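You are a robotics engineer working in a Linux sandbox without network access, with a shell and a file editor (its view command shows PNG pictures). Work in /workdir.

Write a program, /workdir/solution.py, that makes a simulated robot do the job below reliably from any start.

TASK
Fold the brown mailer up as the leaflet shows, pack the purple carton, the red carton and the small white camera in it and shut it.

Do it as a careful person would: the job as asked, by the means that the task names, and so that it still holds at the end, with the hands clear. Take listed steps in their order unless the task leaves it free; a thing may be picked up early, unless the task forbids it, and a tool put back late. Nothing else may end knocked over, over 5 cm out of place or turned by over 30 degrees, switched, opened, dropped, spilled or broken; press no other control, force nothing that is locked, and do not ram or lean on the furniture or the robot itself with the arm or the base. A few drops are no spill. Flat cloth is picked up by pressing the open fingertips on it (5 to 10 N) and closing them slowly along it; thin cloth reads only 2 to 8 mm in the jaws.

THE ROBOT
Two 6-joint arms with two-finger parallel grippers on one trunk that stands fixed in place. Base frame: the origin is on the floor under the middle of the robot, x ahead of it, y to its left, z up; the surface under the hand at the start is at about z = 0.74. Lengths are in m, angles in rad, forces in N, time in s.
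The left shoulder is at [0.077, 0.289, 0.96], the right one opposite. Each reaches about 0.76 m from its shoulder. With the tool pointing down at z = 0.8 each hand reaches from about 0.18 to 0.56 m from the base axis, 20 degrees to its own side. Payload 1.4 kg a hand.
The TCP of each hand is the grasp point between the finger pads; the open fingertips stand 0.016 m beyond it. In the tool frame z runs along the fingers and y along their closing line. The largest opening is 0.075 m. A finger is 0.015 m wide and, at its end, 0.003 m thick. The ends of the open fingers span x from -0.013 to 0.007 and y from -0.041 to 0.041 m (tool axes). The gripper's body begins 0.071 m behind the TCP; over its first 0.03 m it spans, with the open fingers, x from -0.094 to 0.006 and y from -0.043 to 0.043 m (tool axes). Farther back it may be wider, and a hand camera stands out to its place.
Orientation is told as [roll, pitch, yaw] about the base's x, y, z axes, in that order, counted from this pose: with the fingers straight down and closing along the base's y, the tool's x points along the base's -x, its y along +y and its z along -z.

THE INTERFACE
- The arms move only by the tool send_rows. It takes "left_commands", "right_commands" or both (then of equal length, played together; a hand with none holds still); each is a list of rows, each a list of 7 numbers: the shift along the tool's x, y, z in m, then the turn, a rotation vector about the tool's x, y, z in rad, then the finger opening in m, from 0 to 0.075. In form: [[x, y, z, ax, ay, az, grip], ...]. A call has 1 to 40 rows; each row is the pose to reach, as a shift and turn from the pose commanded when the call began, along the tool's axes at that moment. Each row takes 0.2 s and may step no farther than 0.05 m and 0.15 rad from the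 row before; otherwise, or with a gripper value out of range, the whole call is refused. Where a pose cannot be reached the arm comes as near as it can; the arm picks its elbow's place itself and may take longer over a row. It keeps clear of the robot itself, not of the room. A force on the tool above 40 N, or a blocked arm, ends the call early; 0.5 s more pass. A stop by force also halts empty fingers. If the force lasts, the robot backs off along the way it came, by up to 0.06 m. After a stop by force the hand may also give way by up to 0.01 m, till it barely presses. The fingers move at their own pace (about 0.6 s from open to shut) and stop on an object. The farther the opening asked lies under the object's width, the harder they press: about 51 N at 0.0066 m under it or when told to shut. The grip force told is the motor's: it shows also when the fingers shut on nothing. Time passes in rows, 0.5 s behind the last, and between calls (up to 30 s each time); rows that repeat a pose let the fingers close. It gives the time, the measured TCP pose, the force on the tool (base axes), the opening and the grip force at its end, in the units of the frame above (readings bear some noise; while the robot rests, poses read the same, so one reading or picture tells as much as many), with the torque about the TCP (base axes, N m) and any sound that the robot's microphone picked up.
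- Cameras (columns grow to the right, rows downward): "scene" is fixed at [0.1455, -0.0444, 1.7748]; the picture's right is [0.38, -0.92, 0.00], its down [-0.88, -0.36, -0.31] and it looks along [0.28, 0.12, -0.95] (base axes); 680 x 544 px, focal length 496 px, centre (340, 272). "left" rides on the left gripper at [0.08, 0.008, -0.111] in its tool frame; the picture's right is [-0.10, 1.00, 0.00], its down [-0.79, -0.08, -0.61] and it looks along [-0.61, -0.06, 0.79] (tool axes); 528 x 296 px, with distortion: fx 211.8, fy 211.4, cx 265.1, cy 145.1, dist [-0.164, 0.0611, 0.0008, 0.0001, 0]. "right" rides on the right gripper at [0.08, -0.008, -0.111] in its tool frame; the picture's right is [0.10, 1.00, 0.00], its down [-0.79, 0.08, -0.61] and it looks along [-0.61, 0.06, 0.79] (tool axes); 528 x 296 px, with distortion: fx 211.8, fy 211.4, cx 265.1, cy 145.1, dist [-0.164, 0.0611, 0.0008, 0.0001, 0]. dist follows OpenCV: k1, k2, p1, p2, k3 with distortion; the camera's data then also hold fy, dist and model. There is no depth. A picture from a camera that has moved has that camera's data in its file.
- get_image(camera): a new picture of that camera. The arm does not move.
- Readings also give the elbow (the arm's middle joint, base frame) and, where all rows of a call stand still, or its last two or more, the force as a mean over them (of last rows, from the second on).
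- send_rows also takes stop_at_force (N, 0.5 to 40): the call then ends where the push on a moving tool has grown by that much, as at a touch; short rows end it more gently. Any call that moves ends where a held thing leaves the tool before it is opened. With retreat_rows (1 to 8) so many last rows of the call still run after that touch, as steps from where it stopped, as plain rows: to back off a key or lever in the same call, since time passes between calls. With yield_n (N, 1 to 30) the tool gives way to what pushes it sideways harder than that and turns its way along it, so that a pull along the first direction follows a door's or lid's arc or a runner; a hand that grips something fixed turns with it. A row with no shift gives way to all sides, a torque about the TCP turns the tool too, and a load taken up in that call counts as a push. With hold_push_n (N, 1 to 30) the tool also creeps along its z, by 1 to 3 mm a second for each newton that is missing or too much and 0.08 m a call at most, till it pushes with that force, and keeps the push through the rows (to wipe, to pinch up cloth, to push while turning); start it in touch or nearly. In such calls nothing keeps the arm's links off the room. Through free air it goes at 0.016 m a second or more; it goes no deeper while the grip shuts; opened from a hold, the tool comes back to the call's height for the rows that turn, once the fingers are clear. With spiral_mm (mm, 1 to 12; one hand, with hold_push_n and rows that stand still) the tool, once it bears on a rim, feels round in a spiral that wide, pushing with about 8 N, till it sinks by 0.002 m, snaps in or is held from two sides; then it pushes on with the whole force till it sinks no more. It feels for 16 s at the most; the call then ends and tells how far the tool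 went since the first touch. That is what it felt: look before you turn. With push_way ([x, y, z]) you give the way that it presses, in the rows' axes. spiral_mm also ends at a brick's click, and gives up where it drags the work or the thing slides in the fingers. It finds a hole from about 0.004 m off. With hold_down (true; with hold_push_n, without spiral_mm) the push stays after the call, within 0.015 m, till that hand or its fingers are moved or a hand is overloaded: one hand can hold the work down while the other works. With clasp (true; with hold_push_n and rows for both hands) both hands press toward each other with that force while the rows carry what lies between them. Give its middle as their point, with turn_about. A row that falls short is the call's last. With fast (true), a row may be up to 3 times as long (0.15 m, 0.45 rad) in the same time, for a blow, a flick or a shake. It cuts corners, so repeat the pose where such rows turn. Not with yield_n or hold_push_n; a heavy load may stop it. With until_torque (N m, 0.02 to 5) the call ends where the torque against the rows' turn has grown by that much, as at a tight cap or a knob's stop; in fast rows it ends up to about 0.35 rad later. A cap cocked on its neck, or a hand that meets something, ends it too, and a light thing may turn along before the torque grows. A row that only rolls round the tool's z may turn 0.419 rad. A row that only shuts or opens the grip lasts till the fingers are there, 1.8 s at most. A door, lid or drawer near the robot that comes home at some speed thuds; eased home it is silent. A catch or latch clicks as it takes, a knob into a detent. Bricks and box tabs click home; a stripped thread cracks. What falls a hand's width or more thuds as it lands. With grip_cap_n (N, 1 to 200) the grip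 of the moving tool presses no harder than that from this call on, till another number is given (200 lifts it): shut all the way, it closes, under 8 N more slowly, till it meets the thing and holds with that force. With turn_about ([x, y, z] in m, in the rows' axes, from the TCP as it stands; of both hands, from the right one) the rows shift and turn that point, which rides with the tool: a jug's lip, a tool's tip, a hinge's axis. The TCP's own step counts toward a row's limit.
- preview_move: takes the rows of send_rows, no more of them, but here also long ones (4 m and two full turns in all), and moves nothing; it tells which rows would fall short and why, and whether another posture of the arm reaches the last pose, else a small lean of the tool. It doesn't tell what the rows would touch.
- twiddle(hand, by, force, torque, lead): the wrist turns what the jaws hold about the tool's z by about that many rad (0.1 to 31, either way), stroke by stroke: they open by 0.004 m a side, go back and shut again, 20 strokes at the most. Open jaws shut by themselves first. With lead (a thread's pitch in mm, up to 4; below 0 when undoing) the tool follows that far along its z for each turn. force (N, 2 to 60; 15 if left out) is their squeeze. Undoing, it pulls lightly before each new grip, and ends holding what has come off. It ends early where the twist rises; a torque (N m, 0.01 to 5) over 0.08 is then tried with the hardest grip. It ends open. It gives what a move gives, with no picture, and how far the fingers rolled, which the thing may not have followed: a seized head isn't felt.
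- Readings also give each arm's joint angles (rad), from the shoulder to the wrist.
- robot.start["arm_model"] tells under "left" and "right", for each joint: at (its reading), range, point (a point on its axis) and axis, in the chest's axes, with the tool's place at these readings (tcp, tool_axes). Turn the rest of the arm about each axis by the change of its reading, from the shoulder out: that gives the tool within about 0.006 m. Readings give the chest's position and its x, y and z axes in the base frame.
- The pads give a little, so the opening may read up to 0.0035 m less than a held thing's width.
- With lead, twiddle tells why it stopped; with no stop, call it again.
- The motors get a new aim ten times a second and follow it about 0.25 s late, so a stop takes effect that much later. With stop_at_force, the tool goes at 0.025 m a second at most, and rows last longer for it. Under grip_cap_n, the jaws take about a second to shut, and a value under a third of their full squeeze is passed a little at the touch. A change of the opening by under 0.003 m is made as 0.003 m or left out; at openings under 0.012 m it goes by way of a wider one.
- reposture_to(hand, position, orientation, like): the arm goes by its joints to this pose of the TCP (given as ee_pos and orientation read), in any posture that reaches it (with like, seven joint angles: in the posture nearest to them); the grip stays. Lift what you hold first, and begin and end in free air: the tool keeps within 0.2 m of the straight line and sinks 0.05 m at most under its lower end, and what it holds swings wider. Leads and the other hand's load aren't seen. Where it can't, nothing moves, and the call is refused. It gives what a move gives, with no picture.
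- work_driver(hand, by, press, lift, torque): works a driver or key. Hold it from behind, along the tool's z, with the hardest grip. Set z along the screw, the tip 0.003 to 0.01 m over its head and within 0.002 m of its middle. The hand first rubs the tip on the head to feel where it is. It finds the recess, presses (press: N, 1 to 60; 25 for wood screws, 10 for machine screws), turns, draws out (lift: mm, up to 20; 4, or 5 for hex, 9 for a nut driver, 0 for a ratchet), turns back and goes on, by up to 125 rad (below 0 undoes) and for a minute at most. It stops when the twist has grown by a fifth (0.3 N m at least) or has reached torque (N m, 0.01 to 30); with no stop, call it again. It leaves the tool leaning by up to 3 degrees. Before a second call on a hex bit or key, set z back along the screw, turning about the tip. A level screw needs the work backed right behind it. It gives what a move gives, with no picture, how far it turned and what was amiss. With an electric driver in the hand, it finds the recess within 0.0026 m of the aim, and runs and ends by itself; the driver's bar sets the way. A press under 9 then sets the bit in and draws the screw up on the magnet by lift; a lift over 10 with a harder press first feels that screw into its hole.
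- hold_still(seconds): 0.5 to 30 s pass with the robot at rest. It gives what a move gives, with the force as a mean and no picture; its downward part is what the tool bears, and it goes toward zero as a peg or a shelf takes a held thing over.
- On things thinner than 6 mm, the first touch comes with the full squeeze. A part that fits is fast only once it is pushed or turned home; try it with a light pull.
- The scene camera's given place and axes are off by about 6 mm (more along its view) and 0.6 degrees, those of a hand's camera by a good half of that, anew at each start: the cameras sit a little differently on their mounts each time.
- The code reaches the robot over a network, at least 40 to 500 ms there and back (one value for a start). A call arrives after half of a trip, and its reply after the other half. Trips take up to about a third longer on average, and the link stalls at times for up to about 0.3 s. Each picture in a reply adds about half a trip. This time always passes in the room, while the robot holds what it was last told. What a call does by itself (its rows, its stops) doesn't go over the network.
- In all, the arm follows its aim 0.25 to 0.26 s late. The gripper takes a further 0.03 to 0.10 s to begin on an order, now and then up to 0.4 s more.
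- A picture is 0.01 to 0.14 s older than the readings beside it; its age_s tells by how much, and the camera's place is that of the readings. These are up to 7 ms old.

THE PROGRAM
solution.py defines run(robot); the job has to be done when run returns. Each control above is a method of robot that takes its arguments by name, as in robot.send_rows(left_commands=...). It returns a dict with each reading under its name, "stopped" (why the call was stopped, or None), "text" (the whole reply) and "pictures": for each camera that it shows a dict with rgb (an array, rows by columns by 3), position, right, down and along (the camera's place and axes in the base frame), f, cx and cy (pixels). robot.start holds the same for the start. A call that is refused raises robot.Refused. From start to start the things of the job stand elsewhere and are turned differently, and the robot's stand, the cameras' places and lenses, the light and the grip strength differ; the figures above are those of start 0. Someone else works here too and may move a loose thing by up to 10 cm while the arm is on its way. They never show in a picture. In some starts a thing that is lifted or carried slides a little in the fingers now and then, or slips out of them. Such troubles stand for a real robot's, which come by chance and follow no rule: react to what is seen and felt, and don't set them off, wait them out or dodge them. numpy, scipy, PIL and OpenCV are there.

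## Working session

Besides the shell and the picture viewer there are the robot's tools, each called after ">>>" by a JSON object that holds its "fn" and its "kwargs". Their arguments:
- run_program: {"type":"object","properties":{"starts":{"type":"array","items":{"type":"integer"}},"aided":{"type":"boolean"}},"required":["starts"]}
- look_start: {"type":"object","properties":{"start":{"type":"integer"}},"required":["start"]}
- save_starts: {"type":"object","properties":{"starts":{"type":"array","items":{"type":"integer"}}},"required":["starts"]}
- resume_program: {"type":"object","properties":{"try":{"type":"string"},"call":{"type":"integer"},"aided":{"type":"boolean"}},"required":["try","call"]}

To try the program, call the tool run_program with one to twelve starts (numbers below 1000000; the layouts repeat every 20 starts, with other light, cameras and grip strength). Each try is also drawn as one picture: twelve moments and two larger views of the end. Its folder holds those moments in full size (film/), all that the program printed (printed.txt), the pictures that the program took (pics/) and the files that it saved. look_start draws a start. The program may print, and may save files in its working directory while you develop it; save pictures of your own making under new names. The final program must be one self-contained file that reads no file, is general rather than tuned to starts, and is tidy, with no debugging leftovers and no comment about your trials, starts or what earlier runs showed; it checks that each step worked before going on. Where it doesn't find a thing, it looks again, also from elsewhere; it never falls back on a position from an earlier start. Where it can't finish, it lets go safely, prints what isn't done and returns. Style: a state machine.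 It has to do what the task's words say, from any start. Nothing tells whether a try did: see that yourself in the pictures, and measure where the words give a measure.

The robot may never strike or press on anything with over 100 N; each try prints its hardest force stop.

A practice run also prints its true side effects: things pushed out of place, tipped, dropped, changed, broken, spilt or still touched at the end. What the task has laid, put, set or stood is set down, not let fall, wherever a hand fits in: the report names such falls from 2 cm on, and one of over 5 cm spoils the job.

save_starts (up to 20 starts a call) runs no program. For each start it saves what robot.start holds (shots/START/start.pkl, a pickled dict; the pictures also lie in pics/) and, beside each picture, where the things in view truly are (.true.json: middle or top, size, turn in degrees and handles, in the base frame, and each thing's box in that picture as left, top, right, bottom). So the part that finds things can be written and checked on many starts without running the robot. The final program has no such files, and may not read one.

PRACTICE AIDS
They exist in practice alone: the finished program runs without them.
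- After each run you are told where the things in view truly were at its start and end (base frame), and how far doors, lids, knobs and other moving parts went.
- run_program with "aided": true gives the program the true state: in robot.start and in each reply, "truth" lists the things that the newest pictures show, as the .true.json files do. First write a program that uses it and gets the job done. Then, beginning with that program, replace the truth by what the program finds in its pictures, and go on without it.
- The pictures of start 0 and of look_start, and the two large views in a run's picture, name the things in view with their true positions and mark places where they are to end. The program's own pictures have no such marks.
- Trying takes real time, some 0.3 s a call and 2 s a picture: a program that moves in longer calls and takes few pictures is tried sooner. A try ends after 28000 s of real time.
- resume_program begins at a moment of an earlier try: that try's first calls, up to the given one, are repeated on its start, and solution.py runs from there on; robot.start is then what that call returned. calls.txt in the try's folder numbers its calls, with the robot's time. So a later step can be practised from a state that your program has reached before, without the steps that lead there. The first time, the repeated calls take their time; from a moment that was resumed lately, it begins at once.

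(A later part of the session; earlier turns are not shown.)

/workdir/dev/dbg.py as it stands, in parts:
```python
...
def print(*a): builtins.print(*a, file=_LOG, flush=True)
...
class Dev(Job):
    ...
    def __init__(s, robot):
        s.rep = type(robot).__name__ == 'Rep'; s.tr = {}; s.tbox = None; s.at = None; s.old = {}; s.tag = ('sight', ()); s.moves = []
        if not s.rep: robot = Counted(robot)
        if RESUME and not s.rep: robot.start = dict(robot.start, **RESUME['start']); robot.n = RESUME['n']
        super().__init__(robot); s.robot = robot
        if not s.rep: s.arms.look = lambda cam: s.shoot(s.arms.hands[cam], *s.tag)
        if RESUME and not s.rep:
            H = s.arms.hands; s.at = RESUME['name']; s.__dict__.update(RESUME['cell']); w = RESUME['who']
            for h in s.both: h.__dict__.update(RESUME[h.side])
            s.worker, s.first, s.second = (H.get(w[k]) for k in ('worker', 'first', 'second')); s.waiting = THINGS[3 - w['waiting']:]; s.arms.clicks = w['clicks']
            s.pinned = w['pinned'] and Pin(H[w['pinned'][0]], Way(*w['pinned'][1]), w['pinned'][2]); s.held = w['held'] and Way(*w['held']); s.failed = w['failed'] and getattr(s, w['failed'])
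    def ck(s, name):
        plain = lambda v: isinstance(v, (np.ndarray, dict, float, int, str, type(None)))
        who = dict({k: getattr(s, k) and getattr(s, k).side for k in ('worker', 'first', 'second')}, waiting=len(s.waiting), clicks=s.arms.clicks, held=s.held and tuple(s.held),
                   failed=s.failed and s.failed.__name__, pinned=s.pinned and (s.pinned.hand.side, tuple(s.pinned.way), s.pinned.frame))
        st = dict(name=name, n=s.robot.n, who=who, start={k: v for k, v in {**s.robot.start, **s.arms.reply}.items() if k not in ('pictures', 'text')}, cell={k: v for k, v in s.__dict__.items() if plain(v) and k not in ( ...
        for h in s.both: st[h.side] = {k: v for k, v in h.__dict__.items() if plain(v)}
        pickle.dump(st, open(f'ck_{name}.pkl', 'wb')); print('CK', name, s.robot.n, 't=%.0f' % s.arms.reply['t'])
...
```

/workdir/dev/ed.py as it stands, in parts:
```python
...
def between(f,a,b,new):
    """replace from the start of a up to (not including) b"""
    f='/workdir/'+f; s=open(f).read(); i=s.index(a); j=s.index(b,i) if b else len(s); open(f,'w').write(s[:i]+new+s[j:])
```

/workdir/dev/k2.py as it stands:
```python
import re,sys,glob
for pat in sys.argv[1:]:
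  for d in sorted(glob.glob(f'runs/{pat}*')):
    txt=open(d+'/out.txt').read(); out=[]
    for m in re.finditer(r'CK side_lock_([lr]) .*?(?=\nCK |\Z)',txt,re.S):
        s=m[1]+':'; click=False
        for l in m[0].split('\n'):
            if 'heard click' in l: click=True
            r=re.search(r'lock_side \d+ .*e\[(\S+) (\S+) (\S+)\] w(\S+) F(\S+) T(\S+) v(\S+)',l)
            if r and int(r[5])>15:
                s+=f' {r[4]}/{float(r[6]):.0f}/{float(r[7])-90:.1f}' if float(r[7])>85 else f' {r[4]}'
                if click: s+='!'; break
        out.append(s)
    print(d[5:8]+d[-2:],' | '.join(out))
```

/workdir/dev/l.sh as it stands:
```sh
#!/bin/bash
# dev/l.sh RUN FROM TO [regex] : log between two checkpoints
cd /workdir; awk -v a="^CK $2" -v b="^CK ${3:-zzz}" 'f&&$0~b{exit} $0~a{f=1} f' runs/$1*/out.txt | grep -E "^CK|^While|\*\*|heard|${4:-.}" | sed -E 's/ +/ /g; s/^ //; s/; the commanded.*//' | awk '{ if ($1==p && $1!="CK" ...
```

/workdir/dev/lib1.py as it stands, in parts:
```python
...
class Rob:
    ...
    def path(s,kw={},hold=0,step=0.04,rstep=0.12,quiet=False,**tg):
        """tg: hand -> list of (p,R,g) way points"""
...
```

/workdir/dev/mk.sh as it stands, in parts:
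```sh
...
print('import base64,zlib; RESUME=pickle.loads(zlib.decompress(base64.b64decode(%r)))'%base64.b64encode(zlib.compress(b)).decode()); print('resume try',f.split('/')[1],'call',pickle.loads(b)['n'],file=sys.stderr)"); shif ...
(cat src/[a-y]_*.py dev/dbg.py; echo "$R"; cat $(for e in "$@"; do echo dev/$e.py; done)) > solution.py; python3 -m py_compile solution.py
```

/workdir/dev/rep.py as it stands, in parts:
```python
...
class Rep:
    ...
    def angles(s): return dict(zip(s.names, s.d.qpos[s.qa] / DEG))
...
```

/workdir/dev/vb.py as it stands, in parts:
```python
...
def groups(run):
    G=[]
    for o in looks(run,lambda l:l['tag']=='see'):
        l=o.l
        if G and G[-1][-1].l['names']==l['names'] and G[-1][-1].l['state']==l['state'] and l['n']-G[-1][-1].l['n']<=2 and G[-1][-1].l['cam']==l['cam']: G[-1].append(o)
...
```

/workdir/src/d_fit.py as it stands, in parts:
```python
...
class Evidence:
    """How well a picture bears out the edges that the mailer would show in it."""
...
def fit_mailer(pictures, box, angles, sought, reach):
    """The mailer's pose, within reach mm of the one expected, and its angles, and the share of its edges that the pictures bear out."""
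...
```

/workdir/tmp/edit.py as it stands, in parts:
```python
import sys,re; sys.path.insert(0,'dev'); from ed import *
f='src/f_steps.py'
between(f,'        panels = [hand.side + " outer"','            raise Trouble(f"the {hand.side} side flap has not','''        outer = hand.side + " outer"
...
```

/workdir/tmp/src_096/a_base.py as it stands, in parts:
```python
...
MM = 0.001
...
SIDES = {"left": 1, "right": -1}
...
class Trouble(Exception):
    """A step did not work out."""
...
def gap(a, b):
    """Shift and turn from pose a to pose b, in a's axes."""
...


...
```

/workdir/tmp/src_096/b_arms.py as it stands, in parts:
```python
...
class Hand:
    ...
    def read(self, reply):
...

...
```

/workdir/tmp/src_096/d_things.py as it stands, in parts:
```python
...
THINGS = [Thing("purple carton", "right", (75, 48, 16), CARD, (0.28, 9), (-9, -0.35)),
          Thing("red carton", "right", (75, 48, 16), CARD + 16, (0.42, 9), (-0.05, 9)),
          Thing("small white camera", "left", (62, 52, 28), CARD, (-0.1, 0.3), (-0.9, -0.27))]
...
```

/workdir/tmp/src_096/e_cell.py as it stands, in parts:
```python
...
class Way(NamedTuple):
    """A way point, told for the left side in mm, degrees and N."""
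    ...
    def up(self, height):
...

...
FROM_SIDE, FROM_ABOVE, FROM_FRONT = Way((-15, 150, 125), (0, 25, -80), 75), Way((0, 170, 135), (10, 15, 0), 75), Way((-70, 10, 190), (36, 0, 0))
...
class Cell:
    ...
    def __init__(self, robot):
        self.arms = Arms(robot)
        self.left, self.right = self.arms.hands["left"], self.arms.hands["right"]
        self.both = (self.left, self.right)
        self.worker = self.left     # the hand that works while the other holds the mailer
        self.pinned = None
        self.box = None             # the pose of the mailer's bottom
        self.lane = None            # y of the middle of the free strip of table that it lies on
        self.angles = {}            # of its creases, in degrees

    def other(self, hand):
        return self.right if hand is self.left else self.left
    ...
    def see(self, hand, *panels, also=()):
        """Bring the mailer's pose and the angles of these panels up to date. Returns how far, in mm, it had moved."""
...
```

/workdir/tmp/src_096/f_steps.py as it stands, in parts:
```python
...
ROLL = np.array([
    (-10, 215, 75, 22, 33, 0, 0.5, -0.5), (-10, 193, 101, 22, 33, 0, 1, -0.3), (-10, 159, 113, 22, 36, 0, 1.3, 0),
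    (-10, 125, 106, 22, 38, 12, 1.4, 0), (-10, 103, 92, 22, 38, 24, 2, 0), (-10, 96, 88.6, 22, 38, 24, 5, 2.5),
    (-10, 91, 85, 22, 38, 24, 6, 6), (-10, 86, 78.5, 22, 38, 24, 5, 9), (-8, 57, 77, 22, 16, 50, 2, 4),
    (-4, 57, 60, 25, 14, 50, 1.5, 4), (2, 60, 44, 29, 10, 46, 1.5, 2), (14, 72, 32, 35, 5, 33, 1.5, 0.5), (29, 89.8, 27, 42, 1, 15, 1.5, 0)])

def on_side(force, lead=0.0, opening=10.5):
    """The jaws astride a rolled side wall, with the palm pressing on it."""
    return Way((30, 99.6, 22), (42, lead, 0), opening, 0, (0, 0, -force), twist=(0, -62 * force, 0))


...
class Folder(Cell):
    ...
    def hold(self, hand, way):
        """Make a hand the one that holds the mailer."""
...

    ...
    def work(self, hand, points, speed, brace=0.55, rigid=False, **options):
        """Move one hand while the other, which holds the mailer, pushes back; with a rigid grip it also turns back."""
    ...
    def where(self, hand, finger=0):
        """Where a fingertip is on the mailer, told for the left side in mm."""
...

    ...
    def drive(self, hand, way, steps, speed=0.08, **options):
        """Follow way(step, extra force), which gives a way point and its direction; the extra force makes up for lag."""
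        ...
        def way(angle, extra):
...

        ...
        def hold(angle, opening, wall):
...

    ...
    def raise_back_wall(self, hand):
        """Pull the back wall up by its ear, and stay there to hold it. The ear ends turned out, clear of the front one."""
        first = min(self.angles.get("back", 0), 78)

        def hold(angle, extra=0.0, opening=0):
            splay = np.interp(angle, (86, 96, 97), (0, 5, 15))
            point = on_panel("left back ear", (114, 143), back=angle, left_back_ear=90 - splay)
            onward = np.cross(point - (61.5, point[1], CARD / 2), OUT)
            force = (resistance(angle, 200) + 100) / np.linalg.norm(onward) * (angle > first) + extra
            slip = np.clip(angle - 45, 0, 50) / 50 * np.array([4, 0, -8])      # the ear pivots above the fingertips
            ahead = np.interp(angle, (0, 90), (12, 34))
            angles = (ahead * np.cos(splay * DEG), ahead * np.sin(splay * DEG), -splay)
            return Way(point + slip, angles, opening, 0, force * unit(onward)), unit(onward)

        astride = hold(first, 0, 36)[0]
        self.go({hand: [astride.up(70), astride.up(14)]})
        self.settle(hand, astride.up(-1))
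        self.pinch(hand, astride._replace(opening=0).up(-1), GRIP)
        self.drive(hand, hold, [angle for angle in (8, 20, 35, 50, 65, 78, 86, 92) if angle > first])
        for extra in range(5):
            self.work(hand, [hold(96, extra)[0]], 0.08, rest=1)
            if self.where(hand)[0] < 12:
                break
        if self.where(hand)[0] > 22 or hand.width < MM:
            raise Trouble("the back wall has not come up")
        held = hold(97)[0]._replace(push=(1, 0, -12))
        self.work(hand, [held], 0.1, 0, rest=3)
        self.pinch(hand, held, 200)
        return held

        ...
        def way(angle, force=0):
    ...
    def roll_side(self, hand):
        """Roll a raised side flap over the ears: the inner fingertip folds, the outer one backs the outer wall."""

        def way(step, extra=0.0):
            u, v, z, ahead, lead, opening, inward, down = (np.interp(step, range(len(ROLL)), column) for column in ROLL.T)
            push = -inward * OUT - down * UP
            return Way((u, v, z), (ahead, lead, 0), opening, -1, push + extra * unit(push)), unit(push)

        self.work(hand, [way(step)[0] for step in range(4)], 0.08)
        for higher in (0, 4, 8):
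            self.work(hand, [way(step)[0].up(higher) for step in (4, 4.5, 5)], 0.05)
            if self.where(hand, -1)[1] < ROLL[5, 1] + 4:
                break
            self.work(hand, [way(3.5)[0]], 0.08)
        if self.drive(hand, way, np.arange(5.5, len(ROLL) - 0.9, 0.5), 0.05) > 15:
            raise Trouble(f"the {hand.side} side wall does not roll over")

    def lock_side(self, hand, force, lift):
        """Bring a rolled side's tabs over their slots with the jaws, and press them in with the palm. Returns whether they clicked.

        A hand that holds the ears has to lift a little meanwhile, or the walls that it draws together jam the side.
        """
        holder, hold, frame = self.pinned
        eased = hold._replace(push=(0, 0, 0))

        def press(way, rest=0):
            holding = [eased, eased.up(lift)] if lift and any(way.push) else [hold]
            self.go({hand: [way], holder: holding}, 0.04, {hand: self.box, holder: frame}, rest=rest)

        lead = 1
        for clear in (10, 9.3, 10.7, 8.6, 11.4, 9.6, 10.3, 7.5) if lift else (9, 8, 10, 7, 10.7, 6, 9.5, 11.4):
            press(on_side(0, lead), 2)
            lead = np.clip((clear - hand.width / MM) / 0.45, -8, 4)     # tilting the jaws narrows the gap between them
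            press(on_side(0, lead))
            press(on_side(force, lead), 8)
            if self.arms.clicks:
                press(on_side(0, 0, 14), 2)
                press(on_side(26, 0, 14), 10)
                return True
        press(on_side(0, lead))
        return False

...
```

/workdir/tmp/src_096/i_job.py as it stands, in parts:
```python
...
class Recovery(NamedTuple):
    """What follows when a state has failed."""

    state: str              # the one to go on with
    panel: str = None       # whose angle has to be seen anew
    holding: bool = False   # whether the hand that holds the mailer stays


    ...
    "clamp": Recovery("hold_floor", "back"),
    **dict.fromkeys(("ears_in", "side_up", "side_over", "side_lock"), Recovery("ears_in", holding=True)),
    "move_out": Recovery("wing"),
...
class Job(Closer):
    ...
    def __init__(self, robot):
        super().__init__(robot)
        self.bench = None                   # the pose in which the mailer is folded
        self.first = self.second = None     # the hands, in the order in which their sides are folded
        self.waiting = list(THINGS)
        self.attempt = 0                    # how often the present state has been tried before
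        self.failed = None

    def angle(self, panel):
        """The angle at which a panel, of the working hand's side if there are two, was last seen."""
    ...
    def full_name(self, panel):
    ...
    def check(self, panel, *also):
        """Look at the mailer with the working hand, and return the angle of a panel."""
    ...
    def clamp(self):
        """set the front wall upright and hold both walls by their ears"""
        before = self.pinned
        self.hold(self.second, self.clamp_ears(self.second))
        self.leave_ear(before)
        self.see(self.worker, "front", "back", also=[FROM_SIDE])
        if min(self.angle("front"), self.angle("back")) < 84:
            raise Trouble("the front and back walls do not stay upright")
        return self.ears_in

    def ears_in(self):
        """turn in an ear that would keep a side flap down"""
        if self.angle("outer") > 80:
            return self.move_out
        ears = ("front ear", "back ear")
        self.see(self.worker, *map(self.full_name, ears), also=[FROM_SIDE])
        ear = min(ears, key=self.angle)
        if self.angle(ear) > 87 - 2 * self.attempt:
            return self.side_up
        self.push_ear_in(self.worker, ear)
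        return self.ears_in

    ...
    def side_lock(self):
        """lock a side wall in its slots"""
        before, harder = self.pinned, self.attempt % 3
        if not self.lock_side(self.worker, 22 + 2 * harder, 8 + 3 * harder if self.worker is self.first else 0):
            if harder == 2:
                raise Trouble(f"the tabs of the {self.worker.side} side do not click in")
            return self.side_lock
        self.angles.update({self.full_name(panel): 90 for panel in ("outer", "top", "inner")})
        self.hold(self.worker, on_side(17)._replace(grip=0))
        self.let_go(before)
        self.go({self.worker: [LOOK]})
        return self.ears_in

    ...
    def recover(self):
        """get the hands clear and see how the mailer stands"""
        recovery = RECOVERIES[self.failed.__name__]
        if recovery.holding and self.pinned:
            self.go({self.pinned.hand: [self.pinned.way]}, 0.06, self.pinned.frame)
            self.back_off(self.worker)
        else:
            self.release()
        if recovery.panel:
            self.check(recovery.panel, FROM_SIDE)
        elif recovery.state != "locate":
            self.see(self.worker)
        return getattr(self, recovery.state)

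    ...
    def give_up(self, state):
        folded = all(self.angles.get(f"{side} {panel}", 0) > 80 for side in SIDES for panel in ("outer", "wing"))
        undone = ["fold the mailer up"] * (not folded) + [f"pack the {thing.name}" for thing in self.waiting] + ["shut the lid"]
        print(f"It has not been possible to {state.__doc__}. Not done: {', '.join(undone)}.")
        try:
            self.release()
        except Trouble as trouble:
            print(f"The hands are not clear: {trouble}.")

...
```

```bash
cd /workdir && dev/l.sh 096_start33 side_over recover '.' 2200; echo; echo ---- good; dev/l.sh 096_start30 side_over side_lock '.' 2200
```

```text
CK side_over_l 253 t=492|roll_side 254 l[-10 125 106] e[-1 -3 4] w12.2 F1 louter=75 lT=6 linner=17|255 l[-10 96 89] e[-1 -2 3] w23.9 F4 louter=86 lT=28 linner=30 lW=-4|drive 256 l[-10 91 85] e[-2 -2 3] w24.3 F9 louter=89 lT=30 lW=-6|257 l[-10 86 78] e[-2 -0 3] w24.7 F12 lT=42 linner=42 lW=-4|258 l[-8 57 77] e[-7 -1 -4] w49.7 F3 lT=47 linner=55 lW=-2|259 l[-4 57 60] e[-9 -1 -1] w49.9 F6 louter=91 linner=71 lFE=99|260 l[2 60 44] e[-9 -1 -2] w44.3 F4 linner=90|261 l[14 72 32] e[-11 -2 -3] w32.9 F2 linner=108 lBE=95 lFE=93|262 l[29 90 27] e[-14 0 -5] w14.8 F5 lT=50 linner=124 lBE=90 lFE=90 box+[4 0 -1 -1 0]
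side_lock_l 262 t=510|** STOP 263 stopped in row 3 (left hand): the held thing left the tool|lock_side 266 l[30 100 22] e[-7 -2 -1] w10.6 F4 T57.9 v95.2 lT=58 rBE=92 linner=120 box+[3 -1 0 -2 0]|267 l[30 100 22] e[-4 -3 0] w10.6 F4 T58.4 v95.8|heard click, click|lock_side 268 l[30 100 22] e[-8 0 -8] w10.4 F24 T92.8 v97.0 lT=93 linner=88|269 l[30 100 22] e[-2 -1 -1] w13.3 F-1 T92.4 v95.8|270 l[30 100 22] e[-10 2 -9] w13.5 F22 T92.5 v95.9|side_lock 271 l[30 100 22] e[-7 -2 -6] w8.6 F16|let_go 272 r[-1 99 11] e[0 1 -1] w2.2 F0|273 r[0 98 105] e[-1 -0 -2] w26.3 F-2 rW=-2|side_lock 274 r[-55 150 135] e[1 -4 1] w74.5 F-0 
ears_in_r 274 t=538|see 277 r[-15 150 125] e[0 0 -2] w74.5 F0 back=90|rFE:90/91 rBE:94/91 m15 [2 1 0] #
side_up_r 279 t=549|side_up 280 r[-10 245 90] e[1 -2 1] w59.8 F0|get_under 281 r[-10 259 12] e[-3 -1 -1] w59.8 F1|282 r[-10 259 2] e[-3 0 1] w59.6 F8|drive 283 r[-10 243 24] e[-0 -1 3] w49.9 F-1 router=3 rT=3 rinner=19|284 r[-10 220 67] e[1 3 -0] w40.0 F-2 router=12 rT=8 rinner=28|285 r[-10 177 111] e[1 -2 1] w30.4 F-2 router=36 rT=12 rinner=33|286 r[-10 127 130] e[-0 -3 0] w21.6 F0 router=64 rT=10 rinner=30|lift_side 287 r[-10 245 112] e[0 2 1] w44.6 F-0 rT=1 rinner=17|288 r[-10 240 72] e[-2 1 -4] w0.0 F1|see flap [31] q0.31
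side_over_r 289 t=567|roll_side 290 r[-10 125 106] e[-1 -1 3] w12.1 F3 router=71 rinner=25|291 r[-10 96 89] e[-1 -8 6] w23.8 F3 router=90 rinner=34|drive 292 r[-10 91 85] e[-3 -6 4] w23.8 F7|293 r[-10 86 78] e[-1 -1 10] w23.8 F19 rBE=96 rFE=95|294 r[-8 57 77] e[-2 -3 12] w49.7 F14 rBE=102 rinner=36 rFE=102|295 r[-4 57 60] e[-7 
---- good
CK side_over_l 227 t=358|roll_side 228 l[-10 125 106] e[0 -5 5] w12.5 F1 louter=75 lT=6 linner=18|229 l[-10 96 89] e[0 -1 4] w23.8 F5 louter=86 lT=25 linner=30 lW=-5|drive 230 l[-10 91 85] e[0 -1 4] w23.8 F9 louter=88 lT=27 linner=32|231 l[-10 86 78] e[-0 1 5] w24.2 F14 lT=33 linner=41|232 l[-8 57 77] e[-6 -2 -5] w49.9 F4 lFE=95 louter=90 lT=36 linner=69 lW=-3|233 l[-4 57 60] e[-9 -2 -4] w50.3 F3 linner=86|234 l[2 60 44] e[-9 -1 0] w45.2 F5 linner=100|235 l[14 72 32] e[-7 -2 -2] w33.1 F2 lFE=90 lT=32 linner=122 lBE=92 rBE=91 box+[3 -1 0 -1 0]|** STOP 236 stopped in row 2 (left hand): the held thing left the tool|STOP 237 stopped (left hand): the held thing left the tool|drive 239 l[29 90 27] e[-5 -3 -2] w15.2 F3 rFE=92 lT=50 linner=124 lBE=90 box+[7 -2 -1 -4 0]
```

```bash
cd /workdir && for r in runs/09[0-6]*; do f=$r/out.txt; [ -f $f ] || continue; a=$(grep -E "^ +raise_back_wall" $f | tail -2 | sed -E 's/ +raise_back_wall [0-9]+ //; s/ w[0-9.]+ F-?[0-9]+//' | paste -sd'|' | cut -c1-110); b=$(grep -E "see.* front:.*back:" $f | head -1 | awk '{print $2,$3}'); [ -n "$a" ] && echo "${r#runs/} $a => $b"; done; dev/l.sh 096_start31 side_lock recover '.' 1500
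```

```text
090_start20 l[17 103 41] e[-12 0 -5]  lBE=83 back=90|l[18 111 40] e[-10 4 -6]  lBE=73 lFE=78 back=92 lW=-2 => front:92/92 back:93/92
092_start21 l[17 103 41] e[-13 -1 -1]  |l[18 111 40] e[-11 2 -1]  lBE=75 lW=-2 => front:92/92 back:92/91
092_start22 r[17 103 41] e[-9 2 -0]  back=91|r[18 111 40] e[-7 4 -1]  rBE=73 rW=-4 => front:93/92 back:92/92
092_start23 l[17 103 41] e[-8 5 4]  back=78|l[18 111 40] e[-18 7 -5]  back=92 lBE=72 lW=-5 => front:92/92 back:94/92
092_start25 r[17 103 41] e[-12 -2 1]  |r[18 111 40] e[-14 5 -11]  rFE=86 rBE=74 => front:92/92 back:90/92
092_start27 r[17 103 41] e[-10 3 -2]  rBE=84 back=90|r[18 111 40] e[-10 5 -3]  rBE=74 back=92 rW=-4 => front:93/92 back:92/92
092_start28 l[17 103 41] e[-12 0 -1]  lFE=91|l[18 111 40] e[-11 5 -4]  lBE=74 lFE=76 lW=-2 => front:92/92 back:94/92
094_start23 l[17 103 41] e[-13 2 1]  |l[18 111 40] e[-11 4 1]  lBE=74 lW=-2 => front:92/92 back:94/92
094_start24 l[17 103 41] e[-2 5 8]  back=71|l[18 111 40] e[-16 8 -4]  back=92 lBE=72 lW=-6 => front:92/92 back:92/92
094_start26 r[17 103 41] e[-6 -0 2]  |r[18 111 40] e[-2 2 3]  rBE=74 rW=-3 => front:80/80 back:90/92
094_start29 r[17 103 41] e[-4 -2 2]  |r[18 111 40] e[0 -0 4]  rBE=75 rW=-4 => front:93/92 back:89/89
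094_start30 l[17 103 41] e[-10 -0 3]  |l[18 111 40] e[-9 4 1]  lBE=74 lW=-2 => front:92/92 back:92/92
096_start30 l[17 103 41] e[-9 -0 -2]  back=92|l[18 111 40] e[-7 3 -3]  lBE=75 lW=-2 => front:88/88 back:92/92
096_start31 r[17 103 41] e[-13 -0 -0]  rFE=91|r[18 111 40] e[-10 3 -1]  rFE=79 rBE=74 => front:84/84 back:92/92
096_start32 r[17 103 41] e[-9 -2 -2]  |r[18 111 40] e[-7 3 -4]  rBE=73 rW=-2 => front:91/91 back:91/92
096_start33 l[17 103 41] e[-10 -2 4]  |l[18 111 40] e[-8 0 3]  lBE=78 => front:92/92 back:94/92
096_start36 l[17 103 41] e[-9 1 -3]  back=91|l[18 111 40] e[-7 3 -4]  lFE=78 lBE=74 lW=-2 => front:93/92 back:92/91
CK side_lock_r 258 t=411|lock_side 259 r[30 100 22] e[-8 -2 -0] w9.6 F3 T57.1 v95.9 rT=57 box+[3 1 -1 1 0]|260 r[30 100 22] e[-7 -2 -0] w10.8 F5 T57.6 v94.9 rinner=120|261 r[30 100 22] e[-13 0 -9] w11.2 F27 T69.3 v95.5 rT=69 lFE=90 rinner=110|262 r[30 100 22] e[-6 -2 -1] w10.8 F5 T68.9 v95.1|263 r[30 100 22] e[-5 -3 -0] w9.2 F7 T66.9 v96.9 rT=67 rinner=113|264 r[30 100 22] e[-9 -3 -6] w8.8 F25 T66.4 v96.9|265 r[30 100 22] e[-5 -4 -1] w8.8 F6 T66.4 v96.9|266 r[30 100 22] e[-4 -3 -1] w8.4 F1 T63.9 v97.0 rT=64 lFE=92 rinner=116|267 r[30 100 22] e[-12 -0 -7] w8.4 F18 T64.4 v96.9 lFE=90 box+[2 1 4 0 2]|268 r[30 100 22] e[-6 1 0] w8.4 F-2 T64.3 v97.1 box+[-1 -4 -4 -1 -2]|269 r[30 100 22] e[-7 1 -0] w8.4 F2 T64.9 v97.0|270 r[30 100 22] e[-10 3 -6] w8.4 F25 T65.3 v97.0|271 r[30 100 22] e[-7 1 -1] w8.4 F4 T65.2 v97.0|272 r[30 100 22] e[-7 1 -1] w8.4 F3 T64.2 v97.1|273 r[30 100 22] e[-13 3 -7] w8.4 F21 T64.4 v96.9 box+[0 0 3 0 1]|274 r[30 100 22] e[-7 2 0] w8.4 F3 T64.1 v97.1|275 r[30 100 22] e[-6 2 -0] w8.4 F4 T64.4 v97.1 box+[0 -2 -3 1 -1]|276 r[30 100 22] e[-11 3 -7] w8.4 F26 T65.3 v97.0|277 r[30 100 22] e[-6 4 -1] w8.4 F4 T64.7 v97.0|278 r[30 100 22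] e[-6 2 -1] w8.4 F6 T64.0 v97.1|279 r[30 100 22] e[-12 4 -7] w8.4 F24 T64.2 v97.1 box+[0 1 3 0 1]|280 r[30 100 22] e[-6 3 -0] w8.4 F1 T63.9 v97.0|281 r[30 100 22] e[-6 2 0] w8.8 F6 T64.9 v97.0|282 r[30 100 22] e[-11 3 -8] w8.8 F26 T65.4 v97.0 rinner=114|283 r[30 100 22] e[-6 2 -1] w8.8 F7 T65.1 v97.0
side_lock_r-1 283 t=468|lock_side 28
```

```bash
cd /workdir && for r in runs/09[0-6]*; do f=$r/out.txt; [ -f $f ] || continue; awk '/^CK side_over/{if(s)print s; s=$2} s&&/\[-10 125 106\]|\[-10 96 8|\[-10 96 9|\[-10 91 85\]|\[-10 86 78\]|\[-8 57 77\]/{ match($0,/e\[[^]]*\]/); e=substr($0,RSTART+1,RLENGTH-1); sub(/^\[[-0-9]+ /,"[",e); t=""; if (match($0,/[lr]T=[0-9]+/)) t=substr($0,RSTART+1,RLENGTH-1); if (match($0,/inner=[0-9]+/)) t=t "i" substr($0,RSTART+6,RLENGTH-6); s=s " " e t} /^CK side_lock/{if(s)print s; s=""} END{if(s)print s}' $f | sed "s/^side_over_/${r:5:3}_${r##*start} /"; done
```

```text
090_20 l [-6 1] [-12 -3] [-12 -4] [-7 -2] [-1 -5]
090_20 l-1 [-5 0] [-11 -3] [-10 -7] [-9 -2] [0 -8]
090_20 l-2 [-4 -1] [-12 -3] [-9 -9] [-5 -6] [1 -8]
091_20 l [-3 -0]T=6i25 [-6 3]T=19i38 [-6 3]T=22i47 [-1 3]i64 [-0 -3]T=24i79
091_20 r [-3 -0]T=6i25 [-8 5]T=15i34 [-7 4]T=27 [-2 9] [-2 11]T=42i38
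092_21 l [-5 -0]T=6i20 [-4 2]T=16i26 [-6 -3]T=52 [-2 -1]T=66 [1 1]
092_21 r [-5 4]T=6i23 [-10 7]T=14i33 [-8 6]T=21i37 [-3 8]T=24 [-1 -10]T=68i41
092_22 r [-3 1]T=6i22 [-7 5]T=16i34 [-6 3]T=30i36 [-1 4]T=32i50 [-1 -0]T=46
092_22 l [-3 3]T=6i23 [-4 4]T=17i31 [-5 -2]T=90 [-2 -6]T=85i29 [-2 -6]T=76i25
092_23 l [-3 1]T=5i19 [-3 1]T=22i29 [-2 -1]T=46 [2 2]T=56 [-1 -0]T=63i31
092_23 r [-2 3]T=6i23 [-9 6]T=17i34 [-7 7]T=23 [-2 11] [0 -14]T=80i31
092_25 r [-4 1]T=6i22 [-2 3]T=24i35 [-5 1]T=28i37 [-1 4]T=34i45 [-2 -3]T=43i57
092_25 l [-2 2]T=6i23 [-6 5]T=14i30 [-6 1]T=36i32 [-2 0]T=54 [-1 -6]T=74i29
092_27 r [-1 1]T=6i22 [-3 3]T=17i31 [-3 -0]T=38i33 [0 0]T=52 [-0 -4]T=63i36
092_27 l [1 0]T=7i26 [-7 6]T=12i31 [-8 2]T=28i37 [-3 -0]T=50i40 [-2 -7]T=70i34
092_28 l [-3 -1]T=6i23 [-4 4]T=11i32 [-4 4]T=22i39 [-1 3]T=39i43 [-0 -1]T=55
092_28 r [-3 3]i19 [-6 3]i27 [-6 -0] [-2 1] [-1 -8]i23
094_23 l [-1 2]T=6i24 [-6 3]T=18i36 [-5 1]T=34i38 [-0 2]T=42i43 [-2 -2]T=52i46
094_23 r [-3 3]T=7i24 [-9 7]T=15i33 [-8 5]T=28i35 [-3 10] [-2 -12]T=82i31
094_24 l [-2 1]T=6i24 [-5 4]T=20i32 [-5 -2]T=47 [-1 -0]T=60 [-1 -2]T=64i34
094_24 r [-3 2]T=6i24 [-8 5]T=14i32 [-8 4]T=27i34 [-2 9] [-2 -12]T=78i31
094_26 r [-3 2]T=6i21 [-2 2]T=20i29 [1 -2]T=43 [5 2]T=49 [1 -3]T=63i36
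094_26 l [-4 3]T=6i21 [-5 2]T=17i29 [-7 -3]T=48 [-3 -3]T=67 [-1 -6]T=77i24
094_29 r [-4 2]T=6i23 [-7 3]T=19i31 [-8 -3]T=52 [-4 -0]T=63 [-2 -4]T=68
094_29 l [-3 2]T=6i20 [-6 4]T=18i28 [-4 -0]T=39 [-1 -3]T=69 [-0 -6]T=79i24
094_30 l [-3 2]T=6i23 [-5 4]T=16i34 [-2 2]T=26i38 [2 5]T=29i43 [0 -2]T=46i54
094_30 r [-6 2]T=6i22 [-10 6]T=17i32 [-8 4]T=29 [-2 9] [-4 12]T=46i34
096_30 l [-5 5]T=6i18 [-1 4]T=25i30 [-1 4]T=27i32 [1 5]T=33i41 [-2 -5]T=36i69
096_30 r [-4 2]T=6i20 [-3 2]T=14i25 [-1 -0]T=30i27 [-2 -7]T=84i24 [-0 -7]T=80i22
096_31 r [-4 2]T=6i18 [-4 3]T=14i28 [-4 3]T=25i31 [-1 3]T=39i36 [-0 -3]T=49i50
096_32 r [-3 0]i22 [-3 2]i39 [-4 3]i44 [-0 8] [-2 11]i61
096_33 l [-3 4]T=6i17 [-2 3]T=28i30 [-2 3]T=30 [-0 3]T=42i42 [-1 -4]T=47i55
096_33 r [-1 3]i25 [-8 6]i34 [-6 4] [-1 10] [-3 12]i36
096_36 l [-2 -2]T=6i24 [-5 2]T=17i33 [-5 -0]T=42 [-2 -1]T=64i30 [-0 -0]T=62i32
096_36 r [-2 1]T=6i25 [-9 6]T=14i35 [-8 5]T=23i39 [-3 9] [-2 -10]T=69
```

```bash
cd /workdir && python3 dev/k2.py 092 094 096 | cut -c1-260
```

```text
09221 l: 10.6/92/7.0! | r: 14.5/73/6.9 14.3/73/6.9 14.2/74/6.9 14.0/74/7.0 12.8/80/7.0!
09222 r: 10.9/64/6.9 11.2/68/7.0 10.2/92/7.0! | l: 14.4/76/6.9 14.4/79/7.0 14.4/80/7.0!
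09223 l: 9.5/91/7.0! | r: 15.1/79/7.0 15.1/80/7.0!
09225 r: 10.6/82/6.9! | l: 13.7/77/7.0 13.4/79/7.0 12.3/80/7.0!
09227 r: 10.3/92/6.9! | l: 11.3/69/5.6 13.7/80/6.9!
09228 l: 10.5/68/7.0 10.5/69/7.0 10.2/69/5.8 10.9/69/7.0 10.2/71/6.4 10.2/91/7.0! | r: 11.6!
09423 l: 9.9/92/7.0! | r: 15.1/80/7.0!
09424 l: 10.9/81/7.0! | r: 11.8/69/5.7 14.3/78/6.9 14.3/79/7.0 14.3/80/7.0!
09426 r: 11.1/69/7.0 10.6/92/6.9! | l: 14.3/69/1.6 12.9/81/7.0!
09429 r: 11.0/92/6.9! | l: 13.5/76/7.0 13.3/78/6.9 11.8/80/7.0!
09430 l: 10.1/85/7.0! | r: 14.4/84/6.9!
09432 
09630 l: 11.7/62/6.9 12.5/62/6.9 11.3/66/6.9 12.5/66/7.0 10.9/67/6.9 10.1/69/7.0 10.1/69/7.0 12.9/68/6.9 | r: 14.4/76/6.9 14.4/77/6.9 14.4/78/7.0 14.0/80/7.0!
09631 r: 11.2/69/5.5 8.8/66/6.9 8.4/64/6.9 8.4/65/7.0 8.4/64/6.9 8.4/65/7.0 8.4/64/7.1 8.8/65/7.0
09632 r: 12.0 13.0 13.6 14.0 8.8 8.4 8.8 9.0
09633 l: 10.4/93/7.0! | r: 10.8 11.0 11.0 11.0 11.0 10.6 11.0 10.4 11.0 10.6 10.4
09634 
09636 l: 12.2/69/2.1 10.6/81/7.0! | r: 10.8/86/6.9!
```

```bash
cd /workdir && cat > tmp/t3.py <<'E'
import sys; sys.path.insert(0,'/workdir/dev')
from vb import *
for run in ('096_start31','096_start32','096_start33','094_start30','091_start20','090_start20'):
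  k=0
  for G in groups(run):
    o=G[0]; s=o.l['cam']; N=[s+' '+n for n in('outer','inner','top')]
    if o.l['state'] not in('recover','ears_in') or o.angles[N[0]]<15 or o.angles[N[0]]>85 or k>1: continue
    k+=1
    for guess in ((45,55,25),(28,15,1)):
      for GG in (G[:1],G[:2]):
        b,a,q=fit_mailer([Evidence(x.view) for x in GG],o.l['box'],{**o.l['angles'],**dict(zip(N,guess))},N,12)
        print(o.name,o.l['state'],len(GG),[round(a[n]) for n in N],[round(o.angles[n]) for n in N],'q%.2f'%q,gap(o.box,b)[[0,1,5]]*[1e3,1e3,57.3])
E
python3 tmp/t3.py
```

```text
096_31:50 recover 1 [82, 53, 22] [52, 70, 39] q0.29 [ 1.7 -0.4  0.5]
096_31:50 recover 2 [79, 61, 22] [52, 70, 39] q0.16 [1.2 1.8 1.7]
096_31:50 recover 1 [82, 74, 3] [52, 70, 39] q0.29 [ 1.7 -0.4  0.5]
096_31:50 recover 2 [53, 92, 8] [52, 70, 39] q0.26 [1.2 1.4 0.3]
096_31:53 recover 1 [82, 53, 24] [52, 70, 39] q0.31 [1.9 0.2 1. ]
096_31:53 recover 2 [82, 53, 22] [52, 70, 39] q0.19 [0.9 0.4 1.1]
096_31:53 recover 1 [83, 79, 2] [52, 70, 39] q0.29 [ 1.7 -0.   1.1]
096_31:53 recover 2 [56, 103, -4] [52, 70, 39] q0.28 [ 0.1 -0.8  0.8]
096_32:56 recover 1 [85, 83, 24] [83, 74, 38] q0.28 [1.2 1.7 0.3]
096_32:56 recover 2 [85, 85, 26] [83, 74, 38] q0.21 [ 1.9 -0.3  0.2]
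096_32:56 recover 1 [86, 99, 8] [83, 74, 38] q0.28 [1.2 1.5 0.3]
096_32:56 recover 2 [79, 110, -2] [83, 74, 38] q0.19 [1.2 1.5 0.3]
096_32:59 recover 1 [85, 77, 25] [80, 73, 38] q0.26 [ 1.2  3.7 -0.2]
096_32:59 recover 2 [80, 84, 24] [80, 73, 38] q0.21 [ 1.2  1.1 -0.1]
096_32:59 recover 1 [86, 101, 0] [80, 73, 38] q0.28 [1.2 3.7 0. ]
096_32:59 recover 2 [77, 107, 1] [80, 73, 38] q0.21 [1.  1.9 0.1]
096_33:48 recover 1 [41, 71, 25] [52, 19, 55] q0.27 [ 1.6  0.1 -0.2]
096_33:48 recover 1 [41, 71, 25] [52, 19, 55] q0.27 [ 1.6  0.1 -0.2]
096_33:48 recover 1 [72, 0, 12] [52, 19, 55] q0.10 [-7.  -0.1 -6.5]
096_33:48 recover 1 [72, 0, 12] [52, 19, 55] q0.10 [-7.  -0.1 -6.5]
096_33:49 ears_in 1 [55, 60, 24] [52, 19, 55] q0.26 [ 1.6 -4.  -0.5]
096_33:49 ears_in 2 [52, 58, 30] [52, 19, 55] q0.25 [ 1.6 -3.  -0.9]
096_33:49 ears_in 1 [76, 10, 5] [52, 19, 55] q0.21 [ 2.  -1.  -0.4]
096_33:49 ears_in 2 [28, 44, 1] [52, 19, 55] q0.13 [ 2.6  1.4 -0.2]
091_20:7 recover 1 [29, 33, 25] [28, 17, 1] q0.27 [ 0.3 -1.3 -0.6]
091_20:7 recover 1 [29, 33, 25] [28, 17, 1] q0.27 [ 0.3 -1.3 -0.6]
091_20:7 recover 1 [28, 12, 1] [28, 17, 1] q0.34 [ 0.7 -2.9 -1. ]
091_20:7 recover 1 [28, 12, 1] [28, 17, 1] q0.34 [ 0.7 -2.9 -1. ]
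091_20:8 ears_in 1 [26, 38, 25] [28, 17, 1] q0.27 [ 1.3 -2.9 -0.6]
091_20:8 ears_in 2 [126, 54, 14] [28, 17, 1] q0.30 [ 1.3 -2.9 -0.6]
091_20:8 ears_in 1 [28, 12, 1] [28, 17, 1] q0.33 [ 1.8 -3.1 -0.8]
091_20:8 ears_in 2 [28, 12, 8] [28, 17, 1] q0.34 [ 0.5 -1.5 -0.6]
```

```bash
cd /workdir && python3 - <<'E'
import sys; sys.path.insert(0,'dev'); from ed import *
f='src/f_steps.py'
between(f,"    (-10, 125, 106, 22, 38, 12","\n\n\ndef on_side","""    (-10, 125, 106, 22, 38, 18, 1.4, 0), (-10, 103, 92, 22, 38, 32, 2, 0), (-10, 96, 88.6, 22, 38, 32, 5, 2.5),
    (-10, 91, 85, 22, 38, 32, 6, 6), (-10, 86, 78.5, 22, 38, 28, 5, 9), (-6, 57, 77, 23, 16, 50, 2, 4),
    (4, 57, 60, 30, 14, 50, 1.5, 4), (20, 60, 44, 37, 10, 46, 1.5, 2), (34, 72, 32, 42, 5, 33, 1.5, 0.5), (35, 89.8, 27, 42, 1, 15, 1.5, 0)])""")
sub(f,"return Way((30, 99.6, 22), (42, lead, 0)","return Way((32, 99.6, 22), (42, lead, 0)")
sub(f,"splay = np.interp(angle, (86, 96, 97), (0, 5, 15))","splay = np.interp(angle, (60, 86), (0, 15))")
sub(f,"held = hold(97)[0]._replace","held = hold(97)[0]._replace")
between(f,"        self.work(hand, [way(step)[0] for step in range(4)], 0.08)","    def lock_side",'''        if hand in self.creased:      # it has sprung back half way, and the outer finger has to stand it up again
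            wide = [way(step)[0]._replace(opening=75).up(height) for step, height in ((1, 30), (1, 0), (2, 0), (3, -2), (4, -8))]
            self.work(hand, [*wide, way(8, 1)[0]], 0.08)
        else:
            self.work(hand, [way(step)[0] for step in range(4)], 0.08)
            for higher in (0, 4, 8):
                self.work(hand, [way(step)[0].up(higher) for step in (4, 4.5, 5)], 0.05)
                if self.where(hand, -1)[1] < ROLL[5, 1] + 4:
                    break
                self.work(hand, [way(3.5)[0]], 0.08)
            self.drive(hand, way, np.arange(5.5, 8.1, 0.5), 0.05)
            self.creased.add(hand)
        self.angles.update({f"{hand.side} {panel}": angle for panel, angle in SPRUNG_BACK.items()})
        if self.where(hand, -1)[2] > ROLL[8, 2] + 8 or self.drive(hand, way, np.arange(8.5, 12.1, 0.5), 0.05) > 15:
            raise Trouble(f"the {hand.side} side wall does not roll over")

''')
sub(f,"\n\n\ndef on_side",'\nSPRUNG_BACK = {"outer": 52, "top": 35, "inner": 65}     # how a rolled side stands if it is let go unlocked\n\n\ndef on_side')
sub(f,"""            press(on_side(0, lead), 2)
            lead""","""            if lift and abs(hand.width / MM - 10.4) > 1:        # the jaws do not make small corrections
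                press(on_side(0, lead, 15), 1)
            press(on_side(0, lead), 2)
            lead""")
sub('src/e_cell.py',"""        self.angles = {}            # of its creases, in degrees
""","""        self.angles = {}            # of its creases, in degrees
        self.creased = set()        # the hands whose side has been rolled over at least once
""")
f='src/i_job.py'
sub(f,"""    panel: str = None       # whose angle has to be seen anew""","""    panels: tuple = ()      # whose angles have to be seen anew""")
import re
s=open('/workdir/'+f).read()
s=re.sub(r'Recovery\(("\w+"), ("[\w ]+")',r'Recovery(\1, (\2,)',s); open('/workdir/'+f,'w').write(s)
sub(f,"""    **dict.fromkeys(("ears_in", "side_up", "side_over", "side_lock"), Recovery("ears_in", holding=True)),""",
"""    "ears_in": Recovery("ears_in", holding=True),
    **dict.fromkeys(("side_up", "side_over", "side_lock"), Recovery("ears_in", ("outer", "inner"), True)),""")
sub(f,"""        if recovery.panel:
            self.check(recovery.panel, FROM_SIDE)""","""        if recovery.panels:
            self.see(self.worker, *map(self.full_name, recovery.panels), also=[FROM_SIDE])""")
sub(f,"""        if self.angle("outer") > 80:
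            return self.move_out
""","""        if self.worker in self.creased:
            return self.move_out if len(self.locked) == 2 else self.side_over
""")
sub(f,"""        before, harder = self.pinned, self.attempt % 3
        if not self.lock_side(self.worker, 22 + 2 * harder, 8 + 3 * harder if self.worker is self.first else 0):
            if harder == 2:""","""        before, harder = self.pinned, self.attempt % 2
        if not self.lock_side(self.worker, 22 + 3 * harder, 8 + 4 * harder if self.worker is self.first else 0):
            if harder:""")
sub(f,"""        self.angles.update({self.full_name(panel): 90 for""","""        self.locked.add(self.worker)
        self.angles.update({self.full_name(panel): 90 for""")
sub(f,"""        self.waiting = list(THINGS)
""","""        self.locked = set()                 # the hands whose side is locked
        self.waiting = list(THINGS)
""")
sub(f,"""        folded = all(self.angles.get(f"{side} {panel}", 0) > 80 for side in SIDES for panel in ("outer", "wing"))""",
"""        folded = all(self.angles.get(side + " wing", 0) > 80 for side in SIDES)""")
sub(f,"""if min(self.angle("front"), self.angle("back")) < 84:""","""if self.angle("front") < 87 - self.attempt or self.angle("back") < 84:""")
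f='dev/dbg.py'
sub(f,"s.arms.clicks = w['clicks']","s.arms.clicks = w['clicks']; s.locked = {H[k] for k in w.get('locked', [k for k in H if s.angles.get(k + ' outer', 0) > 85])}; s.creased = {H[k] for k in w.get('creased', [h.side for h in s.locked])}")
sub(f,"clicks=s.arms.clicks,","clicks=s.arms.clicks, locked=[h.side for h in s.locked], creased=[h.side for h in s.creased],")
E
grep -n "Recovery(" src/i_job.py; dev/p.sh 096_start32 | cut -c1-400; dev/mk.sh -r 096_start31 back_wall_r go e39; sed -i "s/STOP=.*/STOP='move_out'/" dev/e39.py; dev/mk.sh -r 096_start31 back_wall_r go e39
```

```text
10:class Recovery(NamedTuple):
19:    **dict.fromkeys(("locate", "square", "survey", "hold_flat"), Recovery("locate")),
20:    "crease_side": Recovery("crease_side", holding=True),
21:    "front_wall": Recovery("front_wall", ("front",), True),
22:    "front_ear": Recovery("front_ear", ("front ear",), True),
23:    "make_room": Recovery("back_ear", holding=True),
24:    "back_ear": Recovery("back_ear", ("back ear",), True),
25:    "change_hands": Recovery("change_hands", holding=True),
26:    "hold_floor": Recovery("hold_floor", holding=True),
27:    "back_wall": Recovery("hold_floor", ("back",), True),
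28:    "clamp": Recovery("hold_floor", ("back",)),
29:    "ears_in": Recovery("ears_in", holding=True),
30:    **dict.fromkeys(("side_up", "side_over", "side_lock"), Recovery("ears_in", ("outer", "inner"), True)),
31:    "move_out": Recovery("wing"),
32:    "wing": Recovery("wing", ("wing",)),
33:    **dict.fromkeys(("pick", "place", "count_in"), Recovery("count_in")),
34:    "centre": Recovery("centre"),
35:    **dict.fromkeys(("shut", "inspect"), Recovery("inspect", ("lid",))),
096_start32  | S_r 62 52 50 50 49 50 | S_r-1 63 48 51 50 50 51 | S_r-2 62 51 50 49 50 50 | S_r-3 66 51 65 50 65 50 64 52 50 | S_r-4 67 66 70 69 | F_r 68 49 67 67 68 67 | S_l 65 49 71 69 70 69 | L_r 1/41.7 1/41.2 1/40.8 1/40.6 1/41.4 1/41.1 1/40.9 1/40.6 | L_r-1 1/41.1 1/40.6 1/40.5 1/40.3 1/40.6 1/40.4 1/40.3 1/40.3 | L_r-2 1/41.0 1/40.5 1/40.3 1/40.2 1/40.5 1/40.2 1/40.3 1/40.6 *resume try 096_start31 call 185
resume try 096_start31 call 185
```

>>> {"fn": "run_program", "kwargs": {"starts": []}}

```text
refused: 1 to 12 whole numbers below 1000000
```

>>> {"fn": "resume_program", "kwargs": {"try": "096_start31", "call": 185, "aided": true}}

```text
start 31: the program ran to its end; ended at 660 s after 208 calls; force stops 0; side effects: mailer left side is still touched; mailer left inner is still touched; mailer left roll is still touched; picture: runs/097_start31/film.png
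truly, at the start (base frame, m): brown mailer middle [0.369, 0.002, 0.741], turned -92.0 degrees; purple carton middle [0.495, -0.225, 0.748], turned -86.0 degrees; brown mailer inside top [0.373, 0.002, 0.743], turned -92.0 degrees; red carton middle [0.634, -0.232, 0.748], turned -119.0 degrees; small white camera middle [0.483, 0.225, 0.754], turned -85.0 degrees; brown mailer left front ear middle [0.277, 0.133, 0.741], turned to -0.0 degrees (shut 90.0, open 0.0); brown mailer left outer wall middle [0.373, 0.141, 0.741], turned to 0.0 degrees (shut 90.0, open 0.0); brown mailer left wall top middle [0.375, 0.18, 0.741], turned to 0.0 degrees (shut 90.0, open 0.0); brown mailer front wall middle [0.272, 0.005, 0.741], turned to 0.0 degrees (shut 90.0, open 0.0); brown mailer left inner wall middle [0.376, 0.218, 0.741], turned to 0.0 degrees (shut 90.0, open 0.0); brown mailer left back ear middle [0.469, 0.126, 0.741], turned to 0.0 degrees (shut 90.0, open 0.0); brown mailer right front ear middle [0.269, -0.122, 0.741], turned to -0.0 degrees (shut 90.0, open 0.0); brown mailer back wall middle [0.466, -0.001, 0.741], turned to -0.0 degrees (shut 90.0, open 0.0); brown mailer right wall top middle [0.363, -0.176, 0.741], turned to 0.0 degrees (shut 90.0, open 0.0); brown mailer right inner wall middle [0.362, -0.214, 0.741], turned to 0.0 degrees (shut 90.0, open 0.0); brown mailer right outer wall middle [0.364, -0.137, 0.741], turned to 0.0 degrees (shut 90.0, open 0.0)
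truly, at the end (base frame, m): brown mailer middle [0.433, -0.033, 0.743], turned -88.0 degrees; purple carton middle [0.523, -0.239, 0.748], turned -90.0 degrees; brown mailer inside top [0.437, -0.033, 0.744], turned -88.0 degrees; red carton middle [0.634, -0.232, 0.748], turned -119.0 degrees; small white camera middle [0.504, 0.221, 0.754], turned -87.0 degrees; brown mailer left inner wall middle [0.429, 0.064, 0.777], turned to 85.5 degrees (shut 90.0, open 0.0); brown mailer left outer wall middle [0.429, 0.071, 0.777], turned to 89.7 degrees (shut 90.0, open 0.0); brown mailer left back ear middle [0.463, 0.069, 0.776], turned to 89.5 degrees (shut 90.0, open 0.0); brown mailer left wall top middle [0.429, 0.068, 0.812], turned to 94.9 degrees (shut 90.0, open 0.0); brown mailer left front ear middle [0.396, 0.066, 0.775], turned to 89.6 degrees (shut 90.0, open 0.0); brown mailer right wall top middle [0.437, -0.132, 0.815], turned to 92.4 degrees (shut 90.0, open 0.0); brown mailer back wall middle [0.495, -0.03, 0.778], turned to 89.6 degrees (shut 90.0, open 0.0); brown mailer left lid wing middle [0.492, 0.09, 0.873], turned to -1.0 degrees (shut 90.0, open 0.0); brown mailer front wall middle [0.372, -0.035, 0.778], turned to 90.7 degrees (shut 90.0, open 0.0); brown mailer right lid wing middle [0.502, -0.147, 0.875], turned to -1.0 degrees (shut 90.0, open 0.0); brown mailer right outer wall middle [0.438, -0.136, 0.779], turned to 89.6 degrees (shut 90.0, open 0.0)
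truly, parts that move: brown mailer left front ear turns from 90 (shut) to 0 (open) degrees: -0 at the start, -10.7 to 164.8 on the way, 89.6 at the end; brown mailer left outer wall turns from 90 (shut) to 0 (open) degrees: 0 at the start, -0.4 to 90.4 on the way, 89.7 at the end; brown mailer left wall top turns from 90 (shut) to 0 (open) degrees: 0 at the start, -0.8 to 97.9 on the way, 94.9 at the end; brown mailer front wall turns from 90 (shut) to 0 (open) degrees: 0 at the start, 0 to 140.2 on the way, 90.7 at the end; brown mailer left inner wall turns from 90 (shut) to 0 (open) degrees: 0 at the start, 0 to 107.4 on the way, 85.5 at the end; brown mailer left back ear turns from 90 (shut) to 0 (open) degrees: 0 at the start, 0 to 172 on the way, 89.5 at the end; brown mailer right front ear turns from 90 (shut) to 0 (open) degrees: -0 at the start, -10.7 to 165.7 on the way, 89.6 at the end; brown mailer back wall turns from 90 (shut) to 0 (open) degrees: -0 at the start, -0 to 92.2 on the way, 89.6 at the end
```

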